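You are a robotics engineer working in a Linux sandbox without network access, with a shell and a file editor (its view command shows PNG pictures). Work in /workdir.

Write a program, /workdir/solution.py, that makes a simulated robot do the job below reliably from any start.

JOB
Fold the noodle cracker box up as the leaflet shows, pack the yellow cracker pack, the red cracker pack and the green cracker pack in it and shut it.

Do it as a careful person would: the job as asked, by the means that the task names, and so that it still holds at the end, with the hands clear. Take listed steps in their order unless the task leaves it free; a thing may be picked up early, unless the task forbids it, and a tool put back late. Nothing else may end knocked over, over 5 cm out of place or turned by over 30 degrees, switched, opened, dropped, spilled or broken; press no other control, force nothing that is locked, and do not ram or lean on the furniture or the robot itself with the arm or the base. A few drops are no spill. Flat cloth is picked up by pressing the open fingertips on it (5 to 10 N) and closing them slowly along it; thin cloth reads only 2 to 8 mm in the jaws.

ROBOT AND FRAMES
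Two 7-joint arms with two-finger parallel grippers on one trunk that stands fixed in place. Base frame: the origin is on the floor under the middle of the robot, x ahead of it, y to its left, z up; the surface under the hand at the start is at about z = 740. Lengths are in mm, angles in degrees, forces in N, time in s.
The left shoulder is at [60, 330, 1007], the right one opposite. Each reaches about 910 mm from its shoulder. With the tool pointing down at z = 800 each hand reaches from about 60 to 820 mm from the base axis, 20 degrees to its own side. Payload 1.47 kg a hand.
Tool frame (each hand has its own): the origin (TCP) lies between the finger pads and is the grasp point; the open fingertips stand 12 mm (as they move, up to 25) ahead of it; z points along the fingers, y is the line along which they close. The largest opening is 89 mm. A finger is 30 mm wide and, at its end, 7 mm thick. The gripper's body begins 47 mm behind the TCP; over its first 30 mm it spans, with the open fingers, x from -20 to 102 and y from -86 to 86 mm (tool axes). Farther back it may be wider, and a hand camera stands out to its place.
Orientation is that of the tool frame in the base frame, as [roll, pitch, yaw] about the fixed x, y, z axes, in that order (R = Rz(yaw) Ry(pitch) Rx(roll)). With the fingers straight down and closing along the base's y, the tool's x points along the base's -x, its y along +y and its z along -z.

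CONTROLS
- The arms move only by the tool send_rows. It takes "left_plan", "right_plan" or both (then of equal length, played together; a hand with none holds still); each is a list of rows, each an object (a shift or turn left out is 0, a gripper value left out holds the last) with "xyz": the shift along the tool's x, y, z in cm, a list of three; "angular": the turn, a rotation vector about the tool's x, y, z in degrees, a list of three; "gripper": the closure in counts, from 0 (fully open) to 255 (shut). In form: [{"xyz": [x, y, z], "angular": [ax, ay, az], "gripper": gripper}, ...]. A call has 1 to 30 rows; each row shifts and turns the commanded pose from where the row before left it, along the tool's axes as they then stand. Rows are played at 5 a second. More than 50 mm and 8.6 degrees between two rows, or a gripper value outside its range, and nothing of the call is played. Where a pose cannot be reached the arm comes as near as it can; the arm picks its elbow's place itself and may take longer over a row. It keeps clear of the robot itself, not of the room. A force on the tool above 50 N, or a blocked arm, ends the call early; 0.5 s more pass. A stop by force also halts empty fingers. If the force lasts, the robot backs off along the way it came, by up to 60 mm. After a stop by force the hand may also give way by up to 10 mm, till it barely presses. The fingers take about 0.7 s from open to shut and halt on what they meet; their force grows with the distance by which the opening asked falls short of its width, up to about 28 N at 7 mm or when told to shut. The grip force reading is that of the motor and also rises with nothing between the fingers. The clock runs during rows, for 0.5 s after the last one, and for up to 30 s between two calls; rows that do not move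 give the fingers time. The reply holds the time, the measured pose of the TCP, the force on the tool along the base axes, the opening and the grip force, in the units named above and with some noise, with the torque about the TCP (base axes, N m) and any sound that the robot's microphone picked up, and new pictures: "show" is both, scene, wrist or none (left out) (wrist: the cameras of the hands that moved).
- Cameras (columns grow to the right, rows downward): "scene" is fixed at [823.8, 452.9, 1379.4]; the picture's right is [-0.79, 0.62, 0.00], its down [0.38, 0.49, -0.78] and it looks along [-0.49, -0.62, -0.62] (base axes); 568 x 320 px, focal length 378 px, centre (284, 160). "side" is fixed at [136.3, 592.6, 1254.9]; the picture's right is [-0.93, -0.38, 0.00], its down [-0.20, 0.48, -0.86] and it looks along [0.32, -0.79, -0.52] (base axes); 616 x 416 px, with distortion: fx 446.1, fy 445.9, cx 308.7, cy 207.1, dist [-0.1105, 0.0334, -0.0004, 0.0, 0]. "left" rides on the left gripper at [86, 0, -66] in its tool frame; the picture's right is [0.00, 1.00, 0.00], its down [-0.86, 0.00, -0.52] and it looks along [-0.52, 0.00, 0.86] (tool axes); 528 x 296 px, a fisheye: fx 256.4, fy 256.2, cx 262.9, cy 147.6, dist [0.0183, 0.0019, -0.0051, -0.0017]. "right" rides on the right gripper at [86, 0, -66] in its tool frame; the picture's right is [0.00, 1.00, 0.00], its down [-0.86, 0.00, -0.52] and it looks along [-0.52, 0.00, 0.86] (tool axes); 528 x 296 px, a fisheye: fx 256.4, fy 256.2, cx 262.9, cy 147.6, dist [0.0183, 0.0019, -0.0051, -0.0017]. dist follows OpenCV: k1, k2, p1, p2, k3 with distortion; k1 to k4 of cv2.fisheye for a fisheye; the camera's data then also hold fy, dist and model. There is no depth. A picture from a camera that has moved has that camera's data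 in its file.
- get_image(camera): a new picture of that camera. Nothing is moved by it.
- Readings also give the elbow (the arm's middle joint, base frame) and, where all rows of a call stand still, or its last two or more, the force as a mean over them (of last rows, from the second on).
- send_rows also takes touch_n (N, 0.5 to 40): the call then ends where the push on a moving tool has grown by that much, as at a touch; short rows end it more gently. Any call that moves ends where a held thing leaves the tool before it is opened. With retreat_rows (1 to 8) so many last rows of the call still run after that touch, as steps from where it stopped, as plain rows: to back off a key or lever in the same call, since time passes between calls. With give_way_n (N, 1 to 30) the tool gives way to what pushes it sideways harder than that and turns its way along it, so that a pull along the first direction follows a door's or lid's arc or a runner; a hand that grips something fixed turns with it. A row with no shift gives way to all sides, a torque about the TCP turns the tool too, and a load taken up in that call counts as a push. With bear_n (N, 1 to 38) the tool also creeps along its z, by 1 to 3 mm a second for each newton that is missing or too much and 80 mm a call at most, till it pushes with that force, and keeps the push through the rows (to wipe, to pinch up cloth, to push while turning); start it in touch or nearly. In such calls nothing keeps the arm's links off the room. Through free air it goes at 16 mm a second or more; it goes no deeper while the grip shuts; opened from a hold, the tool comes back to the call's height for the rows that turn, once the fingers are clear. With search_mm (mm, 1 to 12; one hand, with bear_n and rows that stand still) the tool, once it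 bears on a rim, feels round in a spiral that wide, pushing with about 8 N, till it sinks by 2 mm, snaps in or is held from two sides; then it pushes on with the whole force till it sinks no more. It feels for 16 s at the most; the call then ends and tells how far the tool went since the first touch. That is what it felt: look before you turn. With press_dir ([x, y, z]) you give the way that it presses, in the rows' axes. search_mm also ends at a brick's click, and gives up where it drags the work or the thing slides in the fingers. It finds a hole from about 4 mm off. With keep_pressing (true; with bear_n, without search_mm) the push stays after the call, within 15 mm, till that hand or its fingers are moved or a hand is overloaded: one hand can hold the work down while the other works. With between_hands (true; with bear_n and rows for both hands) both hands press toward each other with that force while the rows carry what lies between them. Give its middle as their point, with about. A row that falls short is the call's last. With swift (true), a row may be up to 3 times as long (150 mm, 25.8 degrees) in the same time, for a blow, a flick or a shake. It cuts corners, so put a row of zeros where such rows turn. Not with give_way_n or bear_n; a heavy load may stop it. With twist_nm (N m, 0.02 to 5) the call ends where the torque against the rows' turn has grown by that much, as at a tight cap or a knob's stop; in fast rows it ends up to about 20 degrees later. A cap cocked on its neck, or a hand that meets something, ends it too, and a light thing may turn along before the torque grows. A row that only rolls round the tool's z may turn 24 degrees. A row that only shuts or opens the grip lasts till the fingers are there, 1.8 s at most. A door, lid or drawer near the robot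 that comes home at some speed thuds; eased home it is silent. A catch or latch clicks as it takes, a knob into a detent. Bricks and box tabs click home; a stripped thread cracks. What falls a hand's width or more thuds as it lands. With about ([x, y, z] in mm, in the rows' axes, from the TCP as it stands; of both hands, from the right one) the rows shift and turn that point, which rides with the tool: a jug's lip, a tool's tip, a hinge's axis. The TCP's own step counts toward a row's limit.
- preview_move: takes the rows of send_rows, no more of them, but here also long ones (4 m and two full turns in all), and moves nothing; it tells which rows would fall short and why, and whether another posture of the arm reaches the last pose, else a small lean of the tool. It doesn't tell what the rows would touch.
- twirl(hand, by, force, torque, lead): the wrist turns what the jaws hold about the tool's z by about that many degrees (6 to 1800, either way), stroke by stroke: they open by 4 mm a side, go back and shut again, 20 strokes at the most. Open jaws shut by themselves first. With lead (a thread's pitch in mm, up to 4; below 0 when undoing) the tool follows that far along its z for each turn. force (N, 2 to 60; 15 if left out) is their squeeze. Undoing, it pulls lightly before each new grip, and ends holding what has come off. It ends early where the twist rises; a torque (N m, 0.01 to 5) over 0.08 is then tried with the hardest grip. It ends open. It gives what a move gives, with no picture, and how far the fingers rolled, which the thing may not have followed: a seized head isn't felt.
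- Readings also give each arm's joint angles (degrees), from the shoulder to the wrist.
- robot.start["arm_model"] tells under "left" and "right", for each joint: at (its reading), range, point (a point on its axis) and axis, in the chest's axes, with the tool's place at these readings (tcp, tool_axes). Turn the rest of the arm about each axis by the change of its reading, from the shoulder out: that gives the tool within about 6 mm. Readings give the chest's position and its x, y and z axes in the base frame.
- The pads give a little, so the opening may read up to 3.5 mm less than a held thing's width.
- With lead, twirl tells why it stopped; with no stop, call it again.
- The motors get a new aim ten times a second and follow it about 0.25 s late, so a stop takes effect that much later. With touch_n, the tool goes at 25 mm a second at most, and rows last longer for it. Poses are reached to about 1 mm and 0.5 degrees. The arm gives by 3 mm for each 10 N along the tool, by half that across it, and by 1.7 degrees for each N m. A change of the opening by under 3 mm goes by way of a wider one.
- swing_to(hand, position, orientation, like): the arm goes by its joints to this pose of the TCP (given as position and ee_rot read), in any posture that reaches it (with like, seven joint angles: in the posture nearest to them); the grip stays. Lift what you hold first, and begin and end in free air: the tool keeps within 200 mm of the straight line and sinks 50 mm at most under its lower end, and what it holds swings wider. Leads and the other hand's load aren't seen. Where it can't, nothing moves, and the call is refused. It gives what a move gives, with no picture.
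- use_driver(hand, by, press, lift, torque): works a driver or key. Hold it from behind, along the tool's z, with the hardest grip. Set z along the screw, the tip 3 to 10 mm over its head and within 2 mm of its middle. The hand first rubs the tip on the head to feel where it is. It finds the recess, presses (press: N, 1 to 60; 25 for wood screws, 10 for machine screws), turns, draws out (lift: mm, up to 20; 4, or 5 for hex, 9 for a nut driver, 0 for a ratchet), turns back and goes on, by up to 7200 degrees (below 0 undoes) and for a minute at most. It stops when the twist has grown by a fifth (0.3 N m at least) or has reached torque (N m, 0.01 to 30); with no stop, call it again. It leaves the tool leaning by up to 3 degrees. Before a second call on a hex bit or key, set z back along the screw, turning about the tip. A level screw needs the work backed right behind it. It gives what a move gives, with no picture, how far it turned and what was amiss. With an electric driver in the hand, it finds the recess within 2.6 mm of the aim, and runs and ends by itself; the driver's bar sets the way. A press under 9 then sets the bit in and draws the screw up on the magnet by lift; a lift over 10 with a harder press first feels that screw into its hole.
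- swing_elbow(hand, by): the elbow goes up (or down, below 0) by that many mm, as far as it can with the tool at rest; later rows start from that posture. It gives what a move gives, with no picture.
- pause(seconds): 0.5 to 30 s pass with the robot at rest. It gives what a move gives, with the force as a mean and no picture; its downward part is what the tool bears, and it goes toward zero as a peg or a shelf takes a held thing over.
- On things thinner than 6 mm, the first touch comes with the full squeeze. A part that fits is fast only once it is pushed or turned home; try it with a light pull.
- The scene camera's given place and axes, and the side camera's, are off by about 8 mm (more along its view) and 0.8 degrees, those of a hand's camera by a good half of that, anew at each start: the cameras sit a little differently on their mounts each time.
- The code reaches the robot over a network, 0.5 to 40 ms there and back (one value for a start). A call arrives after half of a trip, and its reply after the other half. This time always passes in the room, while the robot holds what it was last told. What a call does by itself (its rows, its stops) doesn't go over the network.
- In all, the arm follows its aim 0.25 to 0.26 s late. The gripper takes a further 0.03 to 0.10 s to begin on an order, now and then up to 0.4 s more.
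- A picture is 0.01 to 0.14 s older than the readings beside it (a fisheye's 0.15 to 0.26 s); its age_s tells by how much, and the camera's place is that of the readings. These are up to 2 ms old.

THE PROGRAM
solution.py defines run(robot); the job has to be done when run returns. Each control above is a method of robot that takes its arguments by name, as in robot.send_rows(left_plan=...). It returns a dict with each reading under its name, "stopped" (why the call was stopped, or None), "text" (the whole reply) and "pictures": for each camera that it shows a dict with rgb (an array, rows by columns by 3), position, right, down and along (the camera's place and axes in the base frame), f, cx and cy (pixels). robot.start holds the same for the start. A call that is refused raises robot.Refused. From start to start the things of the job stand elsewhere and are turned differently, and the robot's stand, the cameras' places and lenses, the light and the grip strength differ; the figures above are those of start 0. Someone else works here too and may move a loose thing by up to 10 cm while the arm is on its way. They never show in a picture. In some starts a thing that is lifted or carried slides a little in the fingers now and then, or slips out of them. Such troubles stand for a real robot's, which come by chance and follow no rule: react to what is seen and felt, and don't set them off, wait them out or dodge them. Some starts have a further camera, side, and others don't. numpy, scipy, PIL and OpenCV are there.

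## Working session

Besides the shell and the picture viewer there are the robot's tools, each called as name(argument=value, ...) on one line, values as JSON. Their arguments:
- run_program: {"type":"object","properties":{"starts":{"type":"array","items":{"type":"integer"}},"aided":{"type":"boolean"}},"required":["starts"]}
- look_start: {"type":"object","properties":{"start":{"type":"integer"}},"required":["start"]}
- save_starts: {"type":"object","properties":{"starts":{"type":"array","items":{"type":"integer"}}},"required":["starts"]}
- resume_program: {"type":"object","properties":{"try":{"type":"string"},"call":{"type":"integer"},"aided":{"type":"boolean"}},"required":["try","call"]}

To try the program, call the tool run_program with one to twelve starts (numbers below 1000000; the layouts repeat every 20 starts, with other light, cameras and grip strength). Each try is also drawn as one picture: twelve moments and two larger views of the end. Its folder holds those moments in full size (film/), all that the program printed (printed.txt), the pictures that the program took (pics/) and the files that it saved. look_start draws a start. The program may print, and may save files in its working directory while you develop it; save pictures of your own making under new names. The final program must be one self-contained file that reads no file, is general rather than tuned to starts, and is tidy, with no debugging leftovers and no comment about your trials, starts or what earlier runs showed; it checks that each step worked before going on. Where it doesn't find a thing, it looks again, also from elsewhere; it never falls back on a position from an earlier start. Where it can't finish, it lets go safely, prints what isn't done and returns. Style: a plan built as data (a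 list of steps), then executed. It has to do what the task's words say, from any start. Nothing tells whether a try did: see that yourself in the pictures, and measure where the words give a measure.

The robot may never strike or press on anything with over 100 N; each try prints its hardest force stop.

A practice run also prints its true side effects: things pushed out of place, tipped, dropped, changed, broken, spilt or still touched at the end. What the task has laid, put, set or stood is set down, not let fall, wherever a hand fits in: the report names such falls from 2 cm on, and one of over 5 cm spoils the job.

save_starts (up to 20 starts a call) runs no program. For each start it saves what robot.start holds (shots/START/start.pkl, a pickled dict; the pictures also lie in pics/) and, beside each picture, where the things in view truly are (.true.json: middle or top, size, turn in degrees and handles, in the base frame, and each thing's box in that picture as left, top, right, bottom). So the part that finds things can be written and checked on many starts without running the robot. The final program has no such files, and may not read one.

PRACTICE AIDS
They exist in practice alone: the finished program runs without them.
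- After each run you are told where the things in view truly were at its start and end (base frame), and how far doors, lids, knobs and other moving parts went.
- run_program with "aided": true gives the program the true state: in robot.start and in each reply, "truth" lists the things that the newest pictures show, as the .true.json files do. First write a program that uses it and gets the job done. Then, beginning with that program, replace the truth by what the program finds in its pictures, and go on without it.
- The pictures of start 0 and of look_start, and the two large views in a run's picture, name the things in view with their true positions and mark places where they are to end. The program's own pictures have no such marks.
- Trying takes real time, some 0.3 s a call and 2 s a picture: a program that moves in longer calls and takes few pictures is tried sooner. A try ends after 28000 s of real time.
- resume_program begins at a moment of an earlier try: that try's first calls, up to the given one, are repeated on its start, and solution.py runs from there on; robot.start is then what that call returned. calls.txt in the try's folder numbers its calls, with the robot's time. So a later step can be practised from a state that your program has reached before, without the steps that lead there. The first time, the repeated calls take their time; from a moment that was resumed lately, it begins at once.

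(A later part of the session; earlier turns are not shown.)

```bash
cd /workdir; sed -n 380,720p src/f_job.py; cat src/g_plan.py; cat dev/wrap.py
```

```text
        """Pull the front wall up by the inner wall, which stands on it like a handle."""
        lookout = down(20, 150, 125, 0, 60)
        self.hold_down(FLOOR_HOLD, lookout)

        def pose(angle, width):
            lean, radius = angle / 3, INNER_Y - FRONT_Y
            return down(0, FRONT_Y + radius * cos(angle) - 18 * sin(lean),
                        CARD / 2 + radius * sin(angle) + 18 * cos(lean), 0, width, (0, -lean))

        self.arms.reach('left', down(0, 150, 75, 0, 60), down(0, 148, 19.5, 0, 60), step=20)
        self.arms.go('left', pose(0, 30), pose(0, 0), step=4, settle=2)
        check(self.arms.width('left') > 1.5, 'the inner wall is not in the fingers')
        self.arms.go('left', *[pose(angle, 0) for angle in (10, 20, 30, 40, 50, 60, 45, 30)],
                     pose(30, 70), step=8, settle=2)
        self.folds.update({'front wall': 24, 'inner wall': 67})
        self.look('left', lookout, 'front wall')
        self.check_fold('front wall', 12)

    def roll_inner_wall(self):
        """The outer finger holds the front wall up; the inner one takes the inner wall round."""
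        arms, angle, radius = self.arms, self.folds['front wall'], INNER_Y - FRONT_Y
        behind = FRONT_Y + radius * cos(angle) + 10
        low = min(radius * sin(angle) - 6, 36)
        arms.travel('left', front_pad(behind + 2, 75, 3, 70), self.headroom)
        arms.reach('left', front_pad(behind, low, 3, 70), step=15)
        way = [front_pad(FRONT_Y + radius * cos(t), radius * sin(t) - 9, 3, 70)
               for t in (28, 36, 44, 52) if t > angle]
        arms.go('left', *way, front_pad(min(108, behind), 37, 3, 70), front_pad(90.5, 36, 3, 70),
                front_pad(91.5, 36, 52, 70), step=8)
        for height, lean, width in ((36.3, 49, 46.5), (39.4, 40, 40.8), (39.9, 28, 37.5), (36.7, 16, 34.2),
                                    (31, 6, 30.9), (26, 0, 27.5), (21, 0, 22), (18, 0, 17), (17, 0, 13.4)):
            arms.go('left', front_pad(89, height, lean, width), step=4, sweep=5)
            check(arms.force('left')[2] < 22, 'the inner wall jams on an ear')
        arms.go('left', front_pad(89, 16, 0, 10), front_pad(83, 16, 0, 0), settle=3)
        for height in (11, 10, 9, 8):
            arms.go('left', front_pad(83, height, 0, 0), step=2, settle=8)
            if arms.width('left') < 13:
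                return
        raise Trouble('the inner wall does not close on the ears')

    def press_tabs_home(self):
        """The right hand presses the wall top flat while the left one guides the inner wall."""
        arms, self.holding = self.arms, None
        arms.rise('right', 35)
        arms.rise('right', 95)
        arms.resync('left')
        guide = arms.aimed('left')
        thumb = down(-66, guide.tip[1] + 2.5, 56.5, 90, 0, (-18, 6))
        arms.go('right', down(-40, -110, 100, -90), down(-80, -90, 100, 90))
        arms.reach('right', shifted(thumb, (-14, -45, 22)), shifted(thumb, Z * 7))
        arms.go('right', thumb, step=3)
        arms.heard, depth = '', 0

        def press(width):
            nonlocal depth
            depth += np.clip((42 - np.linalg.norm(arms.force('right'))) / 5, -1, 3)
            arms.move({'left': [at_height(guide, max(guide.tip[2] - 0.8 * depth, 4))._replace(width=width)],
                       'right': [shifted(thumb, vec(-0.2, -0.3, -1) * depth)]}, step=2, settle=1)

        for width in [7.5] * 8 + [0] * 3 + [7.5] * 2:
            press(width)
            if 'click' in arms.heard:
                break
        for _ in range(3):
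            press(13)
        arms.pause(2)
        arms.go('right', thumb, shifted(thumb, (-10, -45, 6)), down(-80, -110, 100, 90), step=20)
        return 'click' in arms.heard

    def lock_front_wall(self):
        """The sides have to stand upright: leaning out they stop the inner wall, leaning in the wall top."""
        lookout = down(20, 150, 125, 0, 60)
        self.hold_down(FLOOR_HOLD, lookout, 'front wall')
        for name in ('near side', 'far side'):
            self.pinch_side(name)
            self.withdraw('left')
        unlocked = {**self.folds, 'front wall': 52, 'wall top': 25, 'inner wall': 80}, set(self.loose)
        try:
            self.roll_inner_wall()
            clicked = self.press_tabs_home()
            if not clicked:
                self.arms.grip('left', 70)
            self.let_go()
            self.folds.update(LOCKED_FRONT)
            self.loose -= set(LOCKED_FRONT)
            self.look('left', lookout, 'front wall')
            check(self.folds['front wall'] > (70 if clicked else 78), 'the tabs are not in their slots')
        except Trouble:
            self.folds, self.loose = unlocked
            raise
        self.folds.update(LOCKED_FRONT)
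        self.loose -= set(LOCKED_FRONT)
        self.locked = True

    def make_room_for_lid(self):
        self.arms.travel('left', self.in_base(*PACK_LOOKOUTS[1]), 250, settle=1)
        view = self.view('left')
        for colour in PACK_COLOURS:
            self.see_pack(view, colour, 120)
        self.set_station(WORK_X + 7, np.clip(self.free_y(124), -140, -50))

    def raise_back_wall(self):
        """Swing the back wall up and crease the lid, holding them by the near wing."""
        arms = self.arms
        self.pinch_front(52, 25)
        arms.raise_elbow('left', inside=15)
        self.look('right', down(-105, -190, 130 if self.headroom < 200 else 230, 90, 70))

        def pose(back_wall, lid, width):
            tip = on_lid(back_wall, lid, 75, 16) - X * (LID_X + 8 * (width > 50))
            return Pose(tip, ori(90, (0, back_wall + lid - 35)), width)

        start = self.folds['back wall'], self.folds['lid']
        above = shifted(pose(*start, 70), on_lid(*start, 75, 70) - on_lid(*start, 75, 16))
        for goal in (above._replace(axes=ori(90, (0, sum(start) - 18))), above, pose(*start, 70)):
            arms.go('right', goal, step=20)
            arms.raise_elbow('right', outside=20)
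        arms.reach('right', pose(*start, 70))
        arms.go('right', pose(*start, 30), pose(*start, 0), step=3, settle=3)
        check(arms.width('right') > 1.5, 'the wing is not in the fingers')
        self.headroom = 240
        self.loose.update(('back wall', 'lid'))
        for angle in range(10, 91, 10):     # in short calls, within which the elbow stays in its place
            if angle > start[0]:
                arms.go('right', pose(angle, start[1] * (90 - angle) / 90, 0), step=12)
        arms.pause(1)
        self.folds.update(OPEN_LID)
        arms.go('right', *[pose(angle, 92 - angle, 0) for angle in (80, 70, 60, 50, 42, 36)],
                step=10, settle=10)
        arms.go('right', pose(42, 46, 0), pose(47, 30, 0), step=12)
        arms.go('right', pose(47, 30, 30), pose(47, 30, 70), step=5, settle=2)
        self.withdraw('left')
        arms.go('right', shifted(pose(47, 30, 70), (0, 45, 25)))
        self.let_go()
        arms.swing('right', LID_LOOKOUT, LID_LOOKOUT_JOINTS)
        self.look('right', LID_LOOKOUT, 'lid')
        check(self.slope() > 42, 'the lid does not stay up')

    def over_pack(self, colour, height, width):
        """The left hand above a pack, its camera as nearly toward the box as the wrist allows."""
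        pack = self.packs[colour]
        middle = outward('left', down(*pack.origin, 0))
        camera = min((c for c in (pack.heading, pack.heading + 180) if abs(wrap(c - middle)) < 160),
                     key=lambda c: abs(wrap(c + 100)))
        return self.arms.from_base(down(*pack.origin + Z * height, camera, width))

    def look_at_packs(self, colours):
        """The places of these packs in the box, as x, y and turn."""
        self.arms.travel('left', down(0, PACK_Y, 125, -90, 70), 110, settle=1)
        view, places = self.view('left'), []
        for colour in colours:
            check(self.see_pack(view, colour, 60), f'the {colour} pack does not lie in the box')
            x, y, _ = self.arms.frame.from_base(self.packs[colour].origin)
            places.append((x, y, wrap(self.packs[colour].heading - self.arms.frame.heading - 90, 180)))
        return places

    def clear_of_pack(self, colour):
        """Take the box away from a pack that lies too close beside it for the fingers."""
        pack, frame = self.packs[colour], self.arms.frame
        fingers = frame.from_base(pack.to_base([(x, y, 0) for x in (-15, 15) for y in (-50, 50)]))
        if not self.in_box(pack) and np.any(np.all(abs(fingers[:, :2]) < (SIDE_X + 5, FRONT_Y + 5), axis=1)):
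            self.station = frame.moved(*35 * unit((frame.origin - pack.origin)[:2]), 0, 0)
            self.move_box()
            raise Trouble(f'the {colour} pack lay too close to the box')

    def pick_pack(self, colour, grip):
        """Take a pack with the fingertips this high up its sides; gives the pose it was taken in."""
        arms, height = self.arms, 135
        for _ in range(6):
            expected = self.packs[colour]
            arms.travel('left', self.over_pack(colour, height, 62), 60, settle=1)
            if not self.see_pack(self.view('left'), colour, 120):
                self.search_packs([colour])
            if np.linalg.norm(self.packs[colour].origin - expected.origin) > 25:
                height = 135
            elif height > 60:
                height = 55
            else:
                break
        self.clear_of_pack(colour)
        arms.reach('left', self.over_pack(colour, 55, 62))
        self.lower('left', self.over_pack(colour, 14, 62), f'the fingers do not fit over the {colour} pack', 6)
        arms.grip('left', 55)
        arms.go('left', self.over_pack(colour, grip, 55), touch=6)
        arms.grip('left', 44, settle=4)
        pose = arms.aimed('left')
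        if not 47 < arms.width('left') < 56:
            arms.grip('left', 70)
            raise Trouble(f'the {colour} pack is not in the fingers')
        return pose

    def set_down(self, pose, leeway):
        """Lower what the left hand holds till it lies, within this of the pose, and let go of it."""
        arms = self.arms
        if arms.go('left', shifted(pose, Z * 6), touch=8, carrying=True):
            arms.go('left', shifted(pose, -Z), step=2, touch=4, carrying=True)
        check(arms.actual('left').tip[2] < pose.tip[2] + leeway, 'the pack does not go in')
        arms.grip('left', 57, settle=3)
        arms.rise('left', 70)

    def carry_pack(self, colour, taken, slot):
        """Carry the pack low, lift it over the wall, and see how it lies in the fingers."""
        arms = self.arms
        over, way = shifted(slot, Z * 62), [shifted(taken, Z * 34)]
        if taken.tip[1] > 215:
            part = (taken.tip[1] - 190) / (taken.tip[1] - slot.tip[1])
            way.append(over._replace(tip=way[0].tip + (slot.tip - taken.tip) * (part, part, 0)))
        arms.go('left', *way, at_height(way[-1], over.tip[2]), over, step=25, settle=1, carrying=True)
        check(arms.width('left') > 47, f'the {colour} pack has slipped out')
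        arms.catch_up('left')
        expected = Frame(*arms.frame.to_base((slot.tip[0], PACK_Y, CARD + 62)), arms.frame.heading + 90)
        place, share = fit_pack(self.view('left'), colour, expected)
        if share > 0.6:
            slid = arms.frame.from_base(place.origin)[1] - PACK_Y
            slot = shifted(slot, -Y * slid)
        arms.go('left', at_height(slot, over.tip[2]), carrying=True)
        self.set_down(slot, 15)

    def put_pack(self, colour, x):
        arms = self.arms
        self.clear_hands()
        self.look('left', down(30, 110, 135, 0, 62))
        taken = self.pick_pack(colour, 11 if x == 0 else 7)
        grip = arms.to_base(taken).tip[2] - self.packs[colour].origin[2]
        try:
            self.carry_pack(colour, taken, down(x, PACK_Y, CARD + grip, -90, 44))
        except Trouble:
            if arms.width('left') > 47:
                arms.rise('left', taken.tip[2] + 70)
                arms.reach('left', at_height(taken, arms.aimed('left').tip[2]))
                self.set_down(taken, np.inf)
            raise
        self.packs[colour] = Frame(*arms.frame.to_base((x, PACK_Y, CARD)), arms.frame.heading + 90)
        (at_x, at_y, turned), = self.look_at_packs([colour])
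        check(abs(at_x - x) < 10 and abs(at_y - PACK_Y) < 14 and abs(turned) < 7,
              f'the {colour} pack lies askew')

    def spread_packs(self, *colours):
        """Open the fingers between two packs, to make room for the third."""
        arms = self.arms
        self.look('left', down(30, 110, 135, 0, 62))
        places = self.look_at_packs(colours)
        pose = down(np.mean([x for x, _, _ in places]), PACK_Y, 17, -90)
        arms.reach('left', at_height(pose, 60), at_height(pose, 30))
        self.lower('left', pose, 'the fingers do not fit between the packs')
        arms.go('left', *[down(0, PACK_Y, 17, -90, width) for width in (20, 35, 45, 54, 62)], settle=3)
        places = self.look_at_packs(colours)
        check(all(abs(x) > 60 for x, _, _ in places), 'the packs are not far enough apart')

    def arrange_packs(self, *colours):
        """Draw the packs together in the middle of the box, out of the way of the wings and the flap."""
        arms = self.arms
        self.look('left', down(30, 110, 135, 0, 62))
        for last in (False, False, False, True):
            places = np.array(self.look_at_packs(colours))[:, :2]
            shifts = [(x, PACK_Y) for x in (0, -PACK_PITCH, PACK_PITCH)] - places
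            if np.all(abs(shifts) < (8 if last else 4)):
                return
            check(not last, 'the packs cannot be drawn into their places')
            for (x, y), shift in zip(places, np.clip(shifts, -24, 24)):
                if max(abs(shift)) > 3:
                    pose = down(np.clip(x, -58, 58), y, CARD + PACK[2] + 2.5, -90)
                    arms.reach('left', at_height(pose, 60))
                    self.lower('left', pose, 'the packs do not lie flat')
                    arms.drag('left', 5, vec(*shift, 0) + 1.5 * unit(vec(*shift, 0)))
                    arms.rise('left', 60)
            self.find_box('left', down(30, 110, 135, 0, 62))

    def bring_box_forward(self):
        self.set_station(*SHUTTING_PLACE)

    def tuck_wings(self):
        """Both hands squeeze the wings in, and take the lid down by them."""
        arms, start = self.arms, (self.folds['back wall'], self.folds['lid'])

        def both(*stages, **options):
            ways = {hand: [] for hand in HANDS}
            for back_wall, lid, x, inside, shift in stages:
                for hand, sign in zip(HANDS, (1, -1)):
                    lean = np.interp(back_wall + lid, (60, 110), (5, 13))
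                    beside = vec(sign * (x + 14.5 * cos(lean)), 0, -14.5 * sin(lean))
                    tip = on_lid(back_wall, lid, 125, inside) + beside + shift
                    ways[hand].append(Pose(tip, ori(180, (sign * lean, 0)), 0))
            arms.move(ways, **options)

        ahead = on_lid(*start, 125, 18)[1] + 60
        arms.travel('left', down(100, 60, self.headroom, 0), self.headroom)
        arms.travel('left', down(140, ahead + 10, 205, 180), 205)
        both((*start, 135, 18, (0, 55, 20)), settle=1)
        arms.catch_up(*HANDS)
        both((*start, 131, 18, 0), step=20)
        both((*start, 117, 18, 0), (*start, 107, 21, 0), (*start, 93, 23, 0), step=5, settle=2)
        check(arms.force('left')[0] > 2.5 and arms.force('right')[0] < -2.5, 'the wings are not between the hands')
        both(*[(back_wall, lid, 93, 23, Y * lead) for back_wall, lid, lead in (
            (42, 38, 0), (48, 50, 0), (57, 51, 2), (65, 52, 6), (74, 53, 12), (82, 54, 18),
            (90, 56, 22), (90, 64, 22), (90, 71, 22), (90, 78, 22)) if back_wall + lid > sum(start)], step=6)
        both((90, 78, 102, 23, Y * 22), (90, 78, 125, 23, (0, 22, 5)), (90, 78, 130, 23, (0, 22, 60)), step=10)
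        arms.frame = arms.frame.moved(*arms.frame.axes @ Y * 18, 0)
        self.folds.update({'back wall': 90, 'lid': 80, 'near wing': 89, 'far wing': 89,
                           'near back ear': 90, 'far back ear': 90})
        self.loose = {'back wall', 'lid'}
        arms.travel('left', down(100, 135, 200, 180), 200)

    def shut_lid(self):
        arms = self.arms
        self.clear_hands()
        self.look('right', LID_LOOKOUT, 'lid')
        if self.slope() < 110:
            self.tuck_wings()
            self.look('right', TOP_LOOKOUT, 'lid')
        check(self.slope() > 130, 'the wings have not gone in')
        way = [down(-20, *on_lid(90, lid, 130, 0.3)[1:], 180)
               for lid in np.linspace(min(self.slope() - 102, 68), 90, 4)]
        arms.travel('right', way[0], self.headroom)
        check(arms.go('right', *way, step=5, settle=5, touch=20) or arms.actual('right').tip[2] < 53,
              'something keeps the lid from shutting')
        self.folds.update({'back wall': 90, 'lid': 90})
        self.look('right', TOP_LOOKOUT, 'lid')
        check(self.slope() > 174, 'the lid stands ajar')

    def firm_front_wall(self):
        """Press the wall top flat once more, since the fingers have held the box by it."""
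        pose = down(0, FRONT_Y, 58, -90, 0, (0, -3))
        self.clear_hands()
        self.arms.reach('left', at_height(pose, 110), pose, step=20)
        self.arms.keep_pressing('left', 38)
        self.arms.pause(8)
        self.let_go()

    def see_shut(self):
        self.look('left', down(70, 60, 150, 0, 70), 'far wing')
        self.clear_hands()
        self.look('right', TOP_LOOKOUT, 'near wing', 'lid')
        if self.slope() < 174:
            self.shut_lid()
        for name in ('near wing', 'far wing'):
            self.check_fold(name, 75)

# --------------------------------------------------------------- the plan

PLAN = [
    ('find the blank and the packs', Job.survey),
    ('slide the blank to where both hands reach it', Job.place_blank),
    ('calibrate the hand cameras', Job.calibrate),
    ('fold up the near side', Job.fold_panel, 'near side'),
    ('fold up the far side', Job.fold_panel, 'far side'),
    ('turn in the far front ear', Job.fold_ear, 'far front ear'),
    ('turn in the near front ear', Job.fold_ear, 'near front ear'),
    ('crease the inner wall', Job.fold_panel, 'inner wall'),
    ('raise the front wall', Job.raise_front_wall),
    ('fold the inner wall over the ears and lock its tabs', Job.lock_front_wall),
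    ('move the box to where both hands reach the lid', Job.make_room_for_lid),
    ('turn in the near back ear', Job.fold_ear, 'near back ear'),
    ('turn in the far back ear', Job.fold_ear, 'far back ear'),
    ('crease the far wing', Job.fold_panel, 'far wing'),
    ('crease the near wing', Job.fold_panel, 'near wing'),
    ('crease the flap', Job.fold_panel, 'flap'),
    ('raise the back wall and the lid', Job.raise_back_wall),
    ('pack the yellow pack', Job.put_pack, 'yellow', -40),
    ('pack the red pack', Job.put_pack, 'red', 40),
    ('make room between them', Job.spread_packs, 'yellow', 'red'),
    ('pack the green pack', Job.put_pack, 'green', 0),
    ('draw the packs together', Job.arrange_packs, 'green', 'yellow', 'red'),
    ('move the box to where both hands reach the wings', Job.bring_box_forward),
    ('shut the lid with its wings and flap inside', Job.shut_lid),
    ('press the front wall firm', Job.firm_front_wall),
    ('see that the box has stayed shut', Job.see_shut),
]
ATTEMPTS = 4


def attempt(job, goal, action, *arguments):
    """Do one step; after a trouble, let go, find the box again and start the step anew."""
    for tries in range(ATTEMPTS):
        try:
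            if tries and job.station:
                job.clear_hands()
                job.find_box('left', down(30, 80, 190, 0, 60), *job.loose & {'lid'})
            if job.displaced(30):
                job.move_box()
            action(job, *arguments)
            return True
        except Trouble as trouble:
            print(f'Could not {goal}: {trouble}.')
    return False


def run(robot):
    job, steps = Job(robot), list(PLAN)
    while steps and attempt(job, *steps[0]):
        steps.pop(0)
    try:
        job.let_go()
    except Trouble as trouble:
        print(f'Could not raise the hands: {trouble}.')
    print('Not done: ' + '; '.join(step[0] for step in steps) if steps else 'The box is packed and shut.')

# ======================= development wrapper =======================
import pickle, sys, traceback, time
np.set_printoptions(suppress=True, precision=1, linewidth=250)
_LOG = open('log.txt', 'a')
def say(*a): _LOG.write(' '.join(map(str, a)) + '\n'); _LOG.flush()
_TN = {'right side':'near side','left side':'far side','right front ear':'near front ear','left front ear':'far front ear','front wall':'front wall','wall top':'wall top','inner wall':'inner wall','right back ear':'near back ear','left back ear':'far back ear','back wall':'back wall','lid':'lid','right lid wing':'near wing','left lid wing':'far wing','lid flap':'flap'}
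_SH = dict(zip(_TN.values(), 'NS FS NFE FFE FW WT IW NBE FBE BW LID NW FWG FL'.split()))
class _D: n = 0; clock = 0; folds = {}; fresh = set(); frame = None; packs = {}; tilt = 0; views = []; job = None; states = {}; hist = []
def _take(rep):
    _D.clock = rep.get('clock', _D.clock); _D.fresh = set()
    for t in rep.get('truth') or []:
        n = t['name'].replace('noodle cracker box ', '')
        if n in _TN and 'now' in t: _D.folds[_TN[n]] = t['now']; _D.fresh.add(_TN[n])
        if t['name'] == 'noodle cracker box': _D.frame = Frame(*t['centre'][:2], 740, t['yaw'] % 360 - 180); _D.tilt = t['tilt']
        if t['name'].endswith('cracker pack'): _D.packs[t['name'].split()[0]] = (Frame(*t['centre'][:2], t['centre'][2] - 10, t['yaw']), t['tilt'])
def _where():
    f = [s for s in traceback.extract_stack() if s.name not in ('move','go','reach','call','rise','grip','travel','pause','catch_up','_where','send','<lambda>','both','view','_view','_find_box','press')]
    return f"{f[-1].name[:11]}:{f[-1].lineno}"
def _truth(a):
    if not _D.frame: return ''
    return f" box{a.frame.from_base(_D.frame.origin)[:2]}{wrap(_D.frame.heading - a.frame.heading):.0f}" + (f"/{_D.tilt}" if _D.tilt else '') + ' ' + ' '.join(f"{_SH[k]}{'=' if k in _D.fresh else '?'}{_D.folds[k]:.0f}" for k in _SH if abs(_D.folds.get(k, 0)) > 0.6 and not (_D.job.locked and k in LOCKED_FRONT and k != 'wall top'))
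_call = Arms.call
def call(self, control, **kw):
    _call(self, control, **kw); _D.n += 1; r = self.reply; _take(r)
    hs = [h for h in HANDS if h + '_plan' in kw or kw.get('hand') == h] or HANDS
    line = f"{_D.n:3d} {_D.clock:4.0f} {_where():16s}" + ''.join(f" {h[0].upper()}{self.actual(h).tip} F{self.force(h)} w{self.width(h):.0f}" for h in hs) + _truth(self)
    for h in hs:
        q = np.array(r[h + '_joint angles']); m = np.minimum(q - [-175,-116,-175,-3,-175,-95,-175], [175,118,175,181,175,178,175] - q)
        if m.min() < 4: line += f' {h[0]}j{m.argmin() + 1}={q[m.argmin()]}'
        if control == 'swing_elbow' or (q[1] < -44 and abs(q[2]) < 90) or abs(q[5]) < 9: line += f' {h[0]}q{q[:6].round().astype(int)}'
    for k in r:
        if 'out of reach' in k and control != 'swing_elbow': line += ' REACH ' + k[:5] + str(r[k])[:90]
    if r.get('stopped'): line += ' STOP' + r['stopped'][10:70]
    if r.get('heard'): line += ' HEARD ' + r['heard']
    if r['right_elbow'][1] < -445 or r['left_elbow'][1] > 520: line += f" ELBOW {r['left_elbow'][1]:.0f} {r['right_elbow'][1]:.0f}"
    if 'leant' in r['text']: line += ' LEANT ' + re.search(r'.*leant.*', r['text']).group(0)
    if 'raise_back' in line and 'right' in hs: line += f" rq{np.round(r['right_joint angles'][:3]).astype(int)}"
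    if control == 'swing_elbow' and 'ELBOW' not in line: return
    say(line)
Arms.call = call
_view0 = Arms.view
class _R:
    def __init__(s, r): s.r = r; s.start = r.start; s.Refused = r.Refused
    def __getattr__(s, k): return getattr(s.r, k)
    def get_image(s, **kw):
        rep = s.r.get_image(**kw); _D.n += 1; _take(rep); return rep
def _view(self, hand, mount):
    v = _view0(self, hand, mount); j = _D.job
    p = dict(v.picture); p['rgb'] = cv2.imencode('.png', np.asarray(p['rgb']))[1]
    T = lambda f: f and (*f.origin, f.heading)
    _D.views.append(dict(n=_D.n, where=_where(), hand=hand, picture=p, blobs=v.blobs, mount=mount, frame=T(self.frame), folds=dict(j.folds), loose=sorted(j.loose), tframe=T(_D.frame), tfolds=dict(_D.folds), fresh=set(_D.fresh), tpacks={c: (T(f), t) for c, (f, t) in _D.packs.items()}, packs={c: T(f) for c, f in j.packs.items()}))
    return v
Arms.view = _view
_measure = measure_box
def measure_box(view, frame, folds, loose, unsure):
    t0 = time.time(); fit = _measure(view, frame, folds, loose, unsure); _D.views[-1]['unsure'] = unsure
    try: return _judge(view, frame, fit, loose, unsure, t0)
    except Exception: say('!! wrapper', traceback.format_exc()); return fit
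def _judge(view, frame, fit, loose, unsure, t0):
    line = f"  V{len(_D.views) - 1} {view.hand[0]} share {fit.share:.2f} n{fit.count} {time.time() - t0:.1f}s"
    bad = False
    if _D.frame:
        e = _D.frame.from_base(fit.frame.origin)[:2]; a = wrap(fit.frame.heading - _D.frame.heading); line += f" err{e}{a:.1f}"
        bad = np.abs(e).max() > (5 if view.calibrated else 14) or abs(a) > 2.5 or fit.share <= 0.5
    for name in loose:
        if name in unsure or name in ('back wall', 'lid') or (name.endswith(' side') and 'front wall' in unsure):
            t = _D.folds.get(name) if name in _D.fresh else None
            off = t is not None and abs(t - fit.folds[name]) > (12 if name == 'inner wall' else 7); bad |= off
            line += f" {_SH[name]}{'*' * (name in unsure)}{fit.folds[name]:.0f}" + (f"({t:.0f})" if t is not None else '') + '!' * bool(off)
    say(line + ' BAD' * bool(bad))
    if bad and CRUTCH:
        return Fit(Frame(*_D.frame.origin[:2], frame.origin[2], _D.frame.heading), {**fit.folds, **{k: _D.folds[k] for k in _D.fresh}}, 1, 100)
    return fit
_fit_pack = fit_pack; _depth = [0]
_find_pack = find_pack
def _pack_line(tag, colour, f, extra=''):
    t = _D.packs.get(colour)
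    say(f"  V{len(_D.views) - 1} {tag} {colour} " + ('none' if not f else f"at{_D.job.arms.frame.from_base(f.origin)}" + (f" err{t[0].from_base(f.origin)}{wrap(f.heading - t[0].heading, 180):.1f} tilt{t[1]}" if t else '')) + extra)
def find_pack(view, colour, middle, reach):
    _depth[0] += 1; f = _find_pack(view, colour, middle, reach); _depth[0] -= 1
    if not f or reach > 200: _pack_line('find', colour, f)
    return f
def fit_pack(view, colour, frame):
    f, s = _fit_pack(view, colour, frame)
    if not _depth[0]: _pack_line('fit', colour, f, f' share {s:.2f}')
    return f, s
def _state(j):
    T = lambda f: f and (*f.origin, f.heading)
    return dict(mounts=j.mounts, folds=dict(j.folds), loose=set(j.loose), station=T(j.station), holding=j.holding and tuple(j.holding) if isinstance(j.holding, tuple) else j.holding, locked=j.locked, headroom=j.headroom, packs={c: T(f) for c, f in j.packs.items()}, frame=T(j.arms.frame), aim={h: tuple(p) for h, p in j.arms.aim.items()}, pos=j.arms.reply['left_position'], q=j.arms.reply['right_joint angles'], n=_D.n, tfolds=dict(_D.folds))
def _restore(j, s):
    F = lambda t: t and Frame(*t)
    j.mounts, j.folds, j.loose, j.station, j.locked, j.headroom = s['mounts'], s['folds'], s['loose'], F(s['station']), s['locked'], s['headroom']
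    j.holding = Hold(*s['holding']) if isinstance(s['holding'], tuple) else s['holding']
    j.packs = {c: F(t) for c, t in s['packs'].items()}; j.arms.frame = F(s['frame']); j.arms.aim = {h: Pose(*p) for h, p in s['aim'].items()}; _D.n = s['n']; _D.folds.update(s['tfolds'])
def _save(): pickle.dump(dict(views=_D.views, states=_D.states), open('log.pkl', 'wb'))
_init = Job.__init__
def _job_init(self, robot):
    _init(self, _R(robot)); _D.job = self; _take(robot.start)
    if robot.start['clock'] > 1:
        import glob
        best = min(((np.abs(np.subtract(s['pos'], robot.start['left_position'])).sum() + np.abs(np.subtract(s['q'], robot.start['right_joint angles'])).sum(), k, i, s)
                    for i, f in enumerate(sorted(glob.glob(f'/workdir/runs/{RESUME}*/log.pkl'))) for k, s in pickle.load(open(f, 'rb'))['states'].items() if abs(s['clock'] - robot.start['clock']) < 8), key=lambda t: t[:3])
        _restore(self, best[3]); _take(robot.start); say('resumed at step', best[1], 'mismatch', best[0])
        PLAN[:] = [s for s in PLAN if _ALL.index(s) >= best[1]]
Job.__init__ = _job_init
_ALL = list(PLAN); PLAN[:] = PLAN[:LAST + 1]
_attempt = attempt
def attempt(job, goal, *rest):
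    k = [s[0] for s in _ALL].index(goal); _D.states[k] = dict(_state(job), clock=_D.clock); _save()
    say(f"## {k} {goal} call {_D.n} t {_D.clock:.0f} frame {job.arms.frame.origin} {job.arms.frame.heading:.1f}" + _truth(job.arms))
    return _attempt(job, goal, *rest)
_print = print
def print(*a): say('!!', *a)
_run = run
def run(robot):
    try: _run(robot)
    except Exception: say('!! CRASH', traceback.format_exc())
    try:
        j = _D.job; _D.states[LAST + 1] = dict(_state(j), clock=_D.clock); _save()
        say('## end', f'{_D.clock:.0f}', _truth(j.arms), {c: (j.arms.frame.from_base(f.origin), t) for c, (f, t) in _D.packs.items()}, 'mounts', j.mounts)
    except Exception: say('!! CRASH', traceback.format_exc())
```

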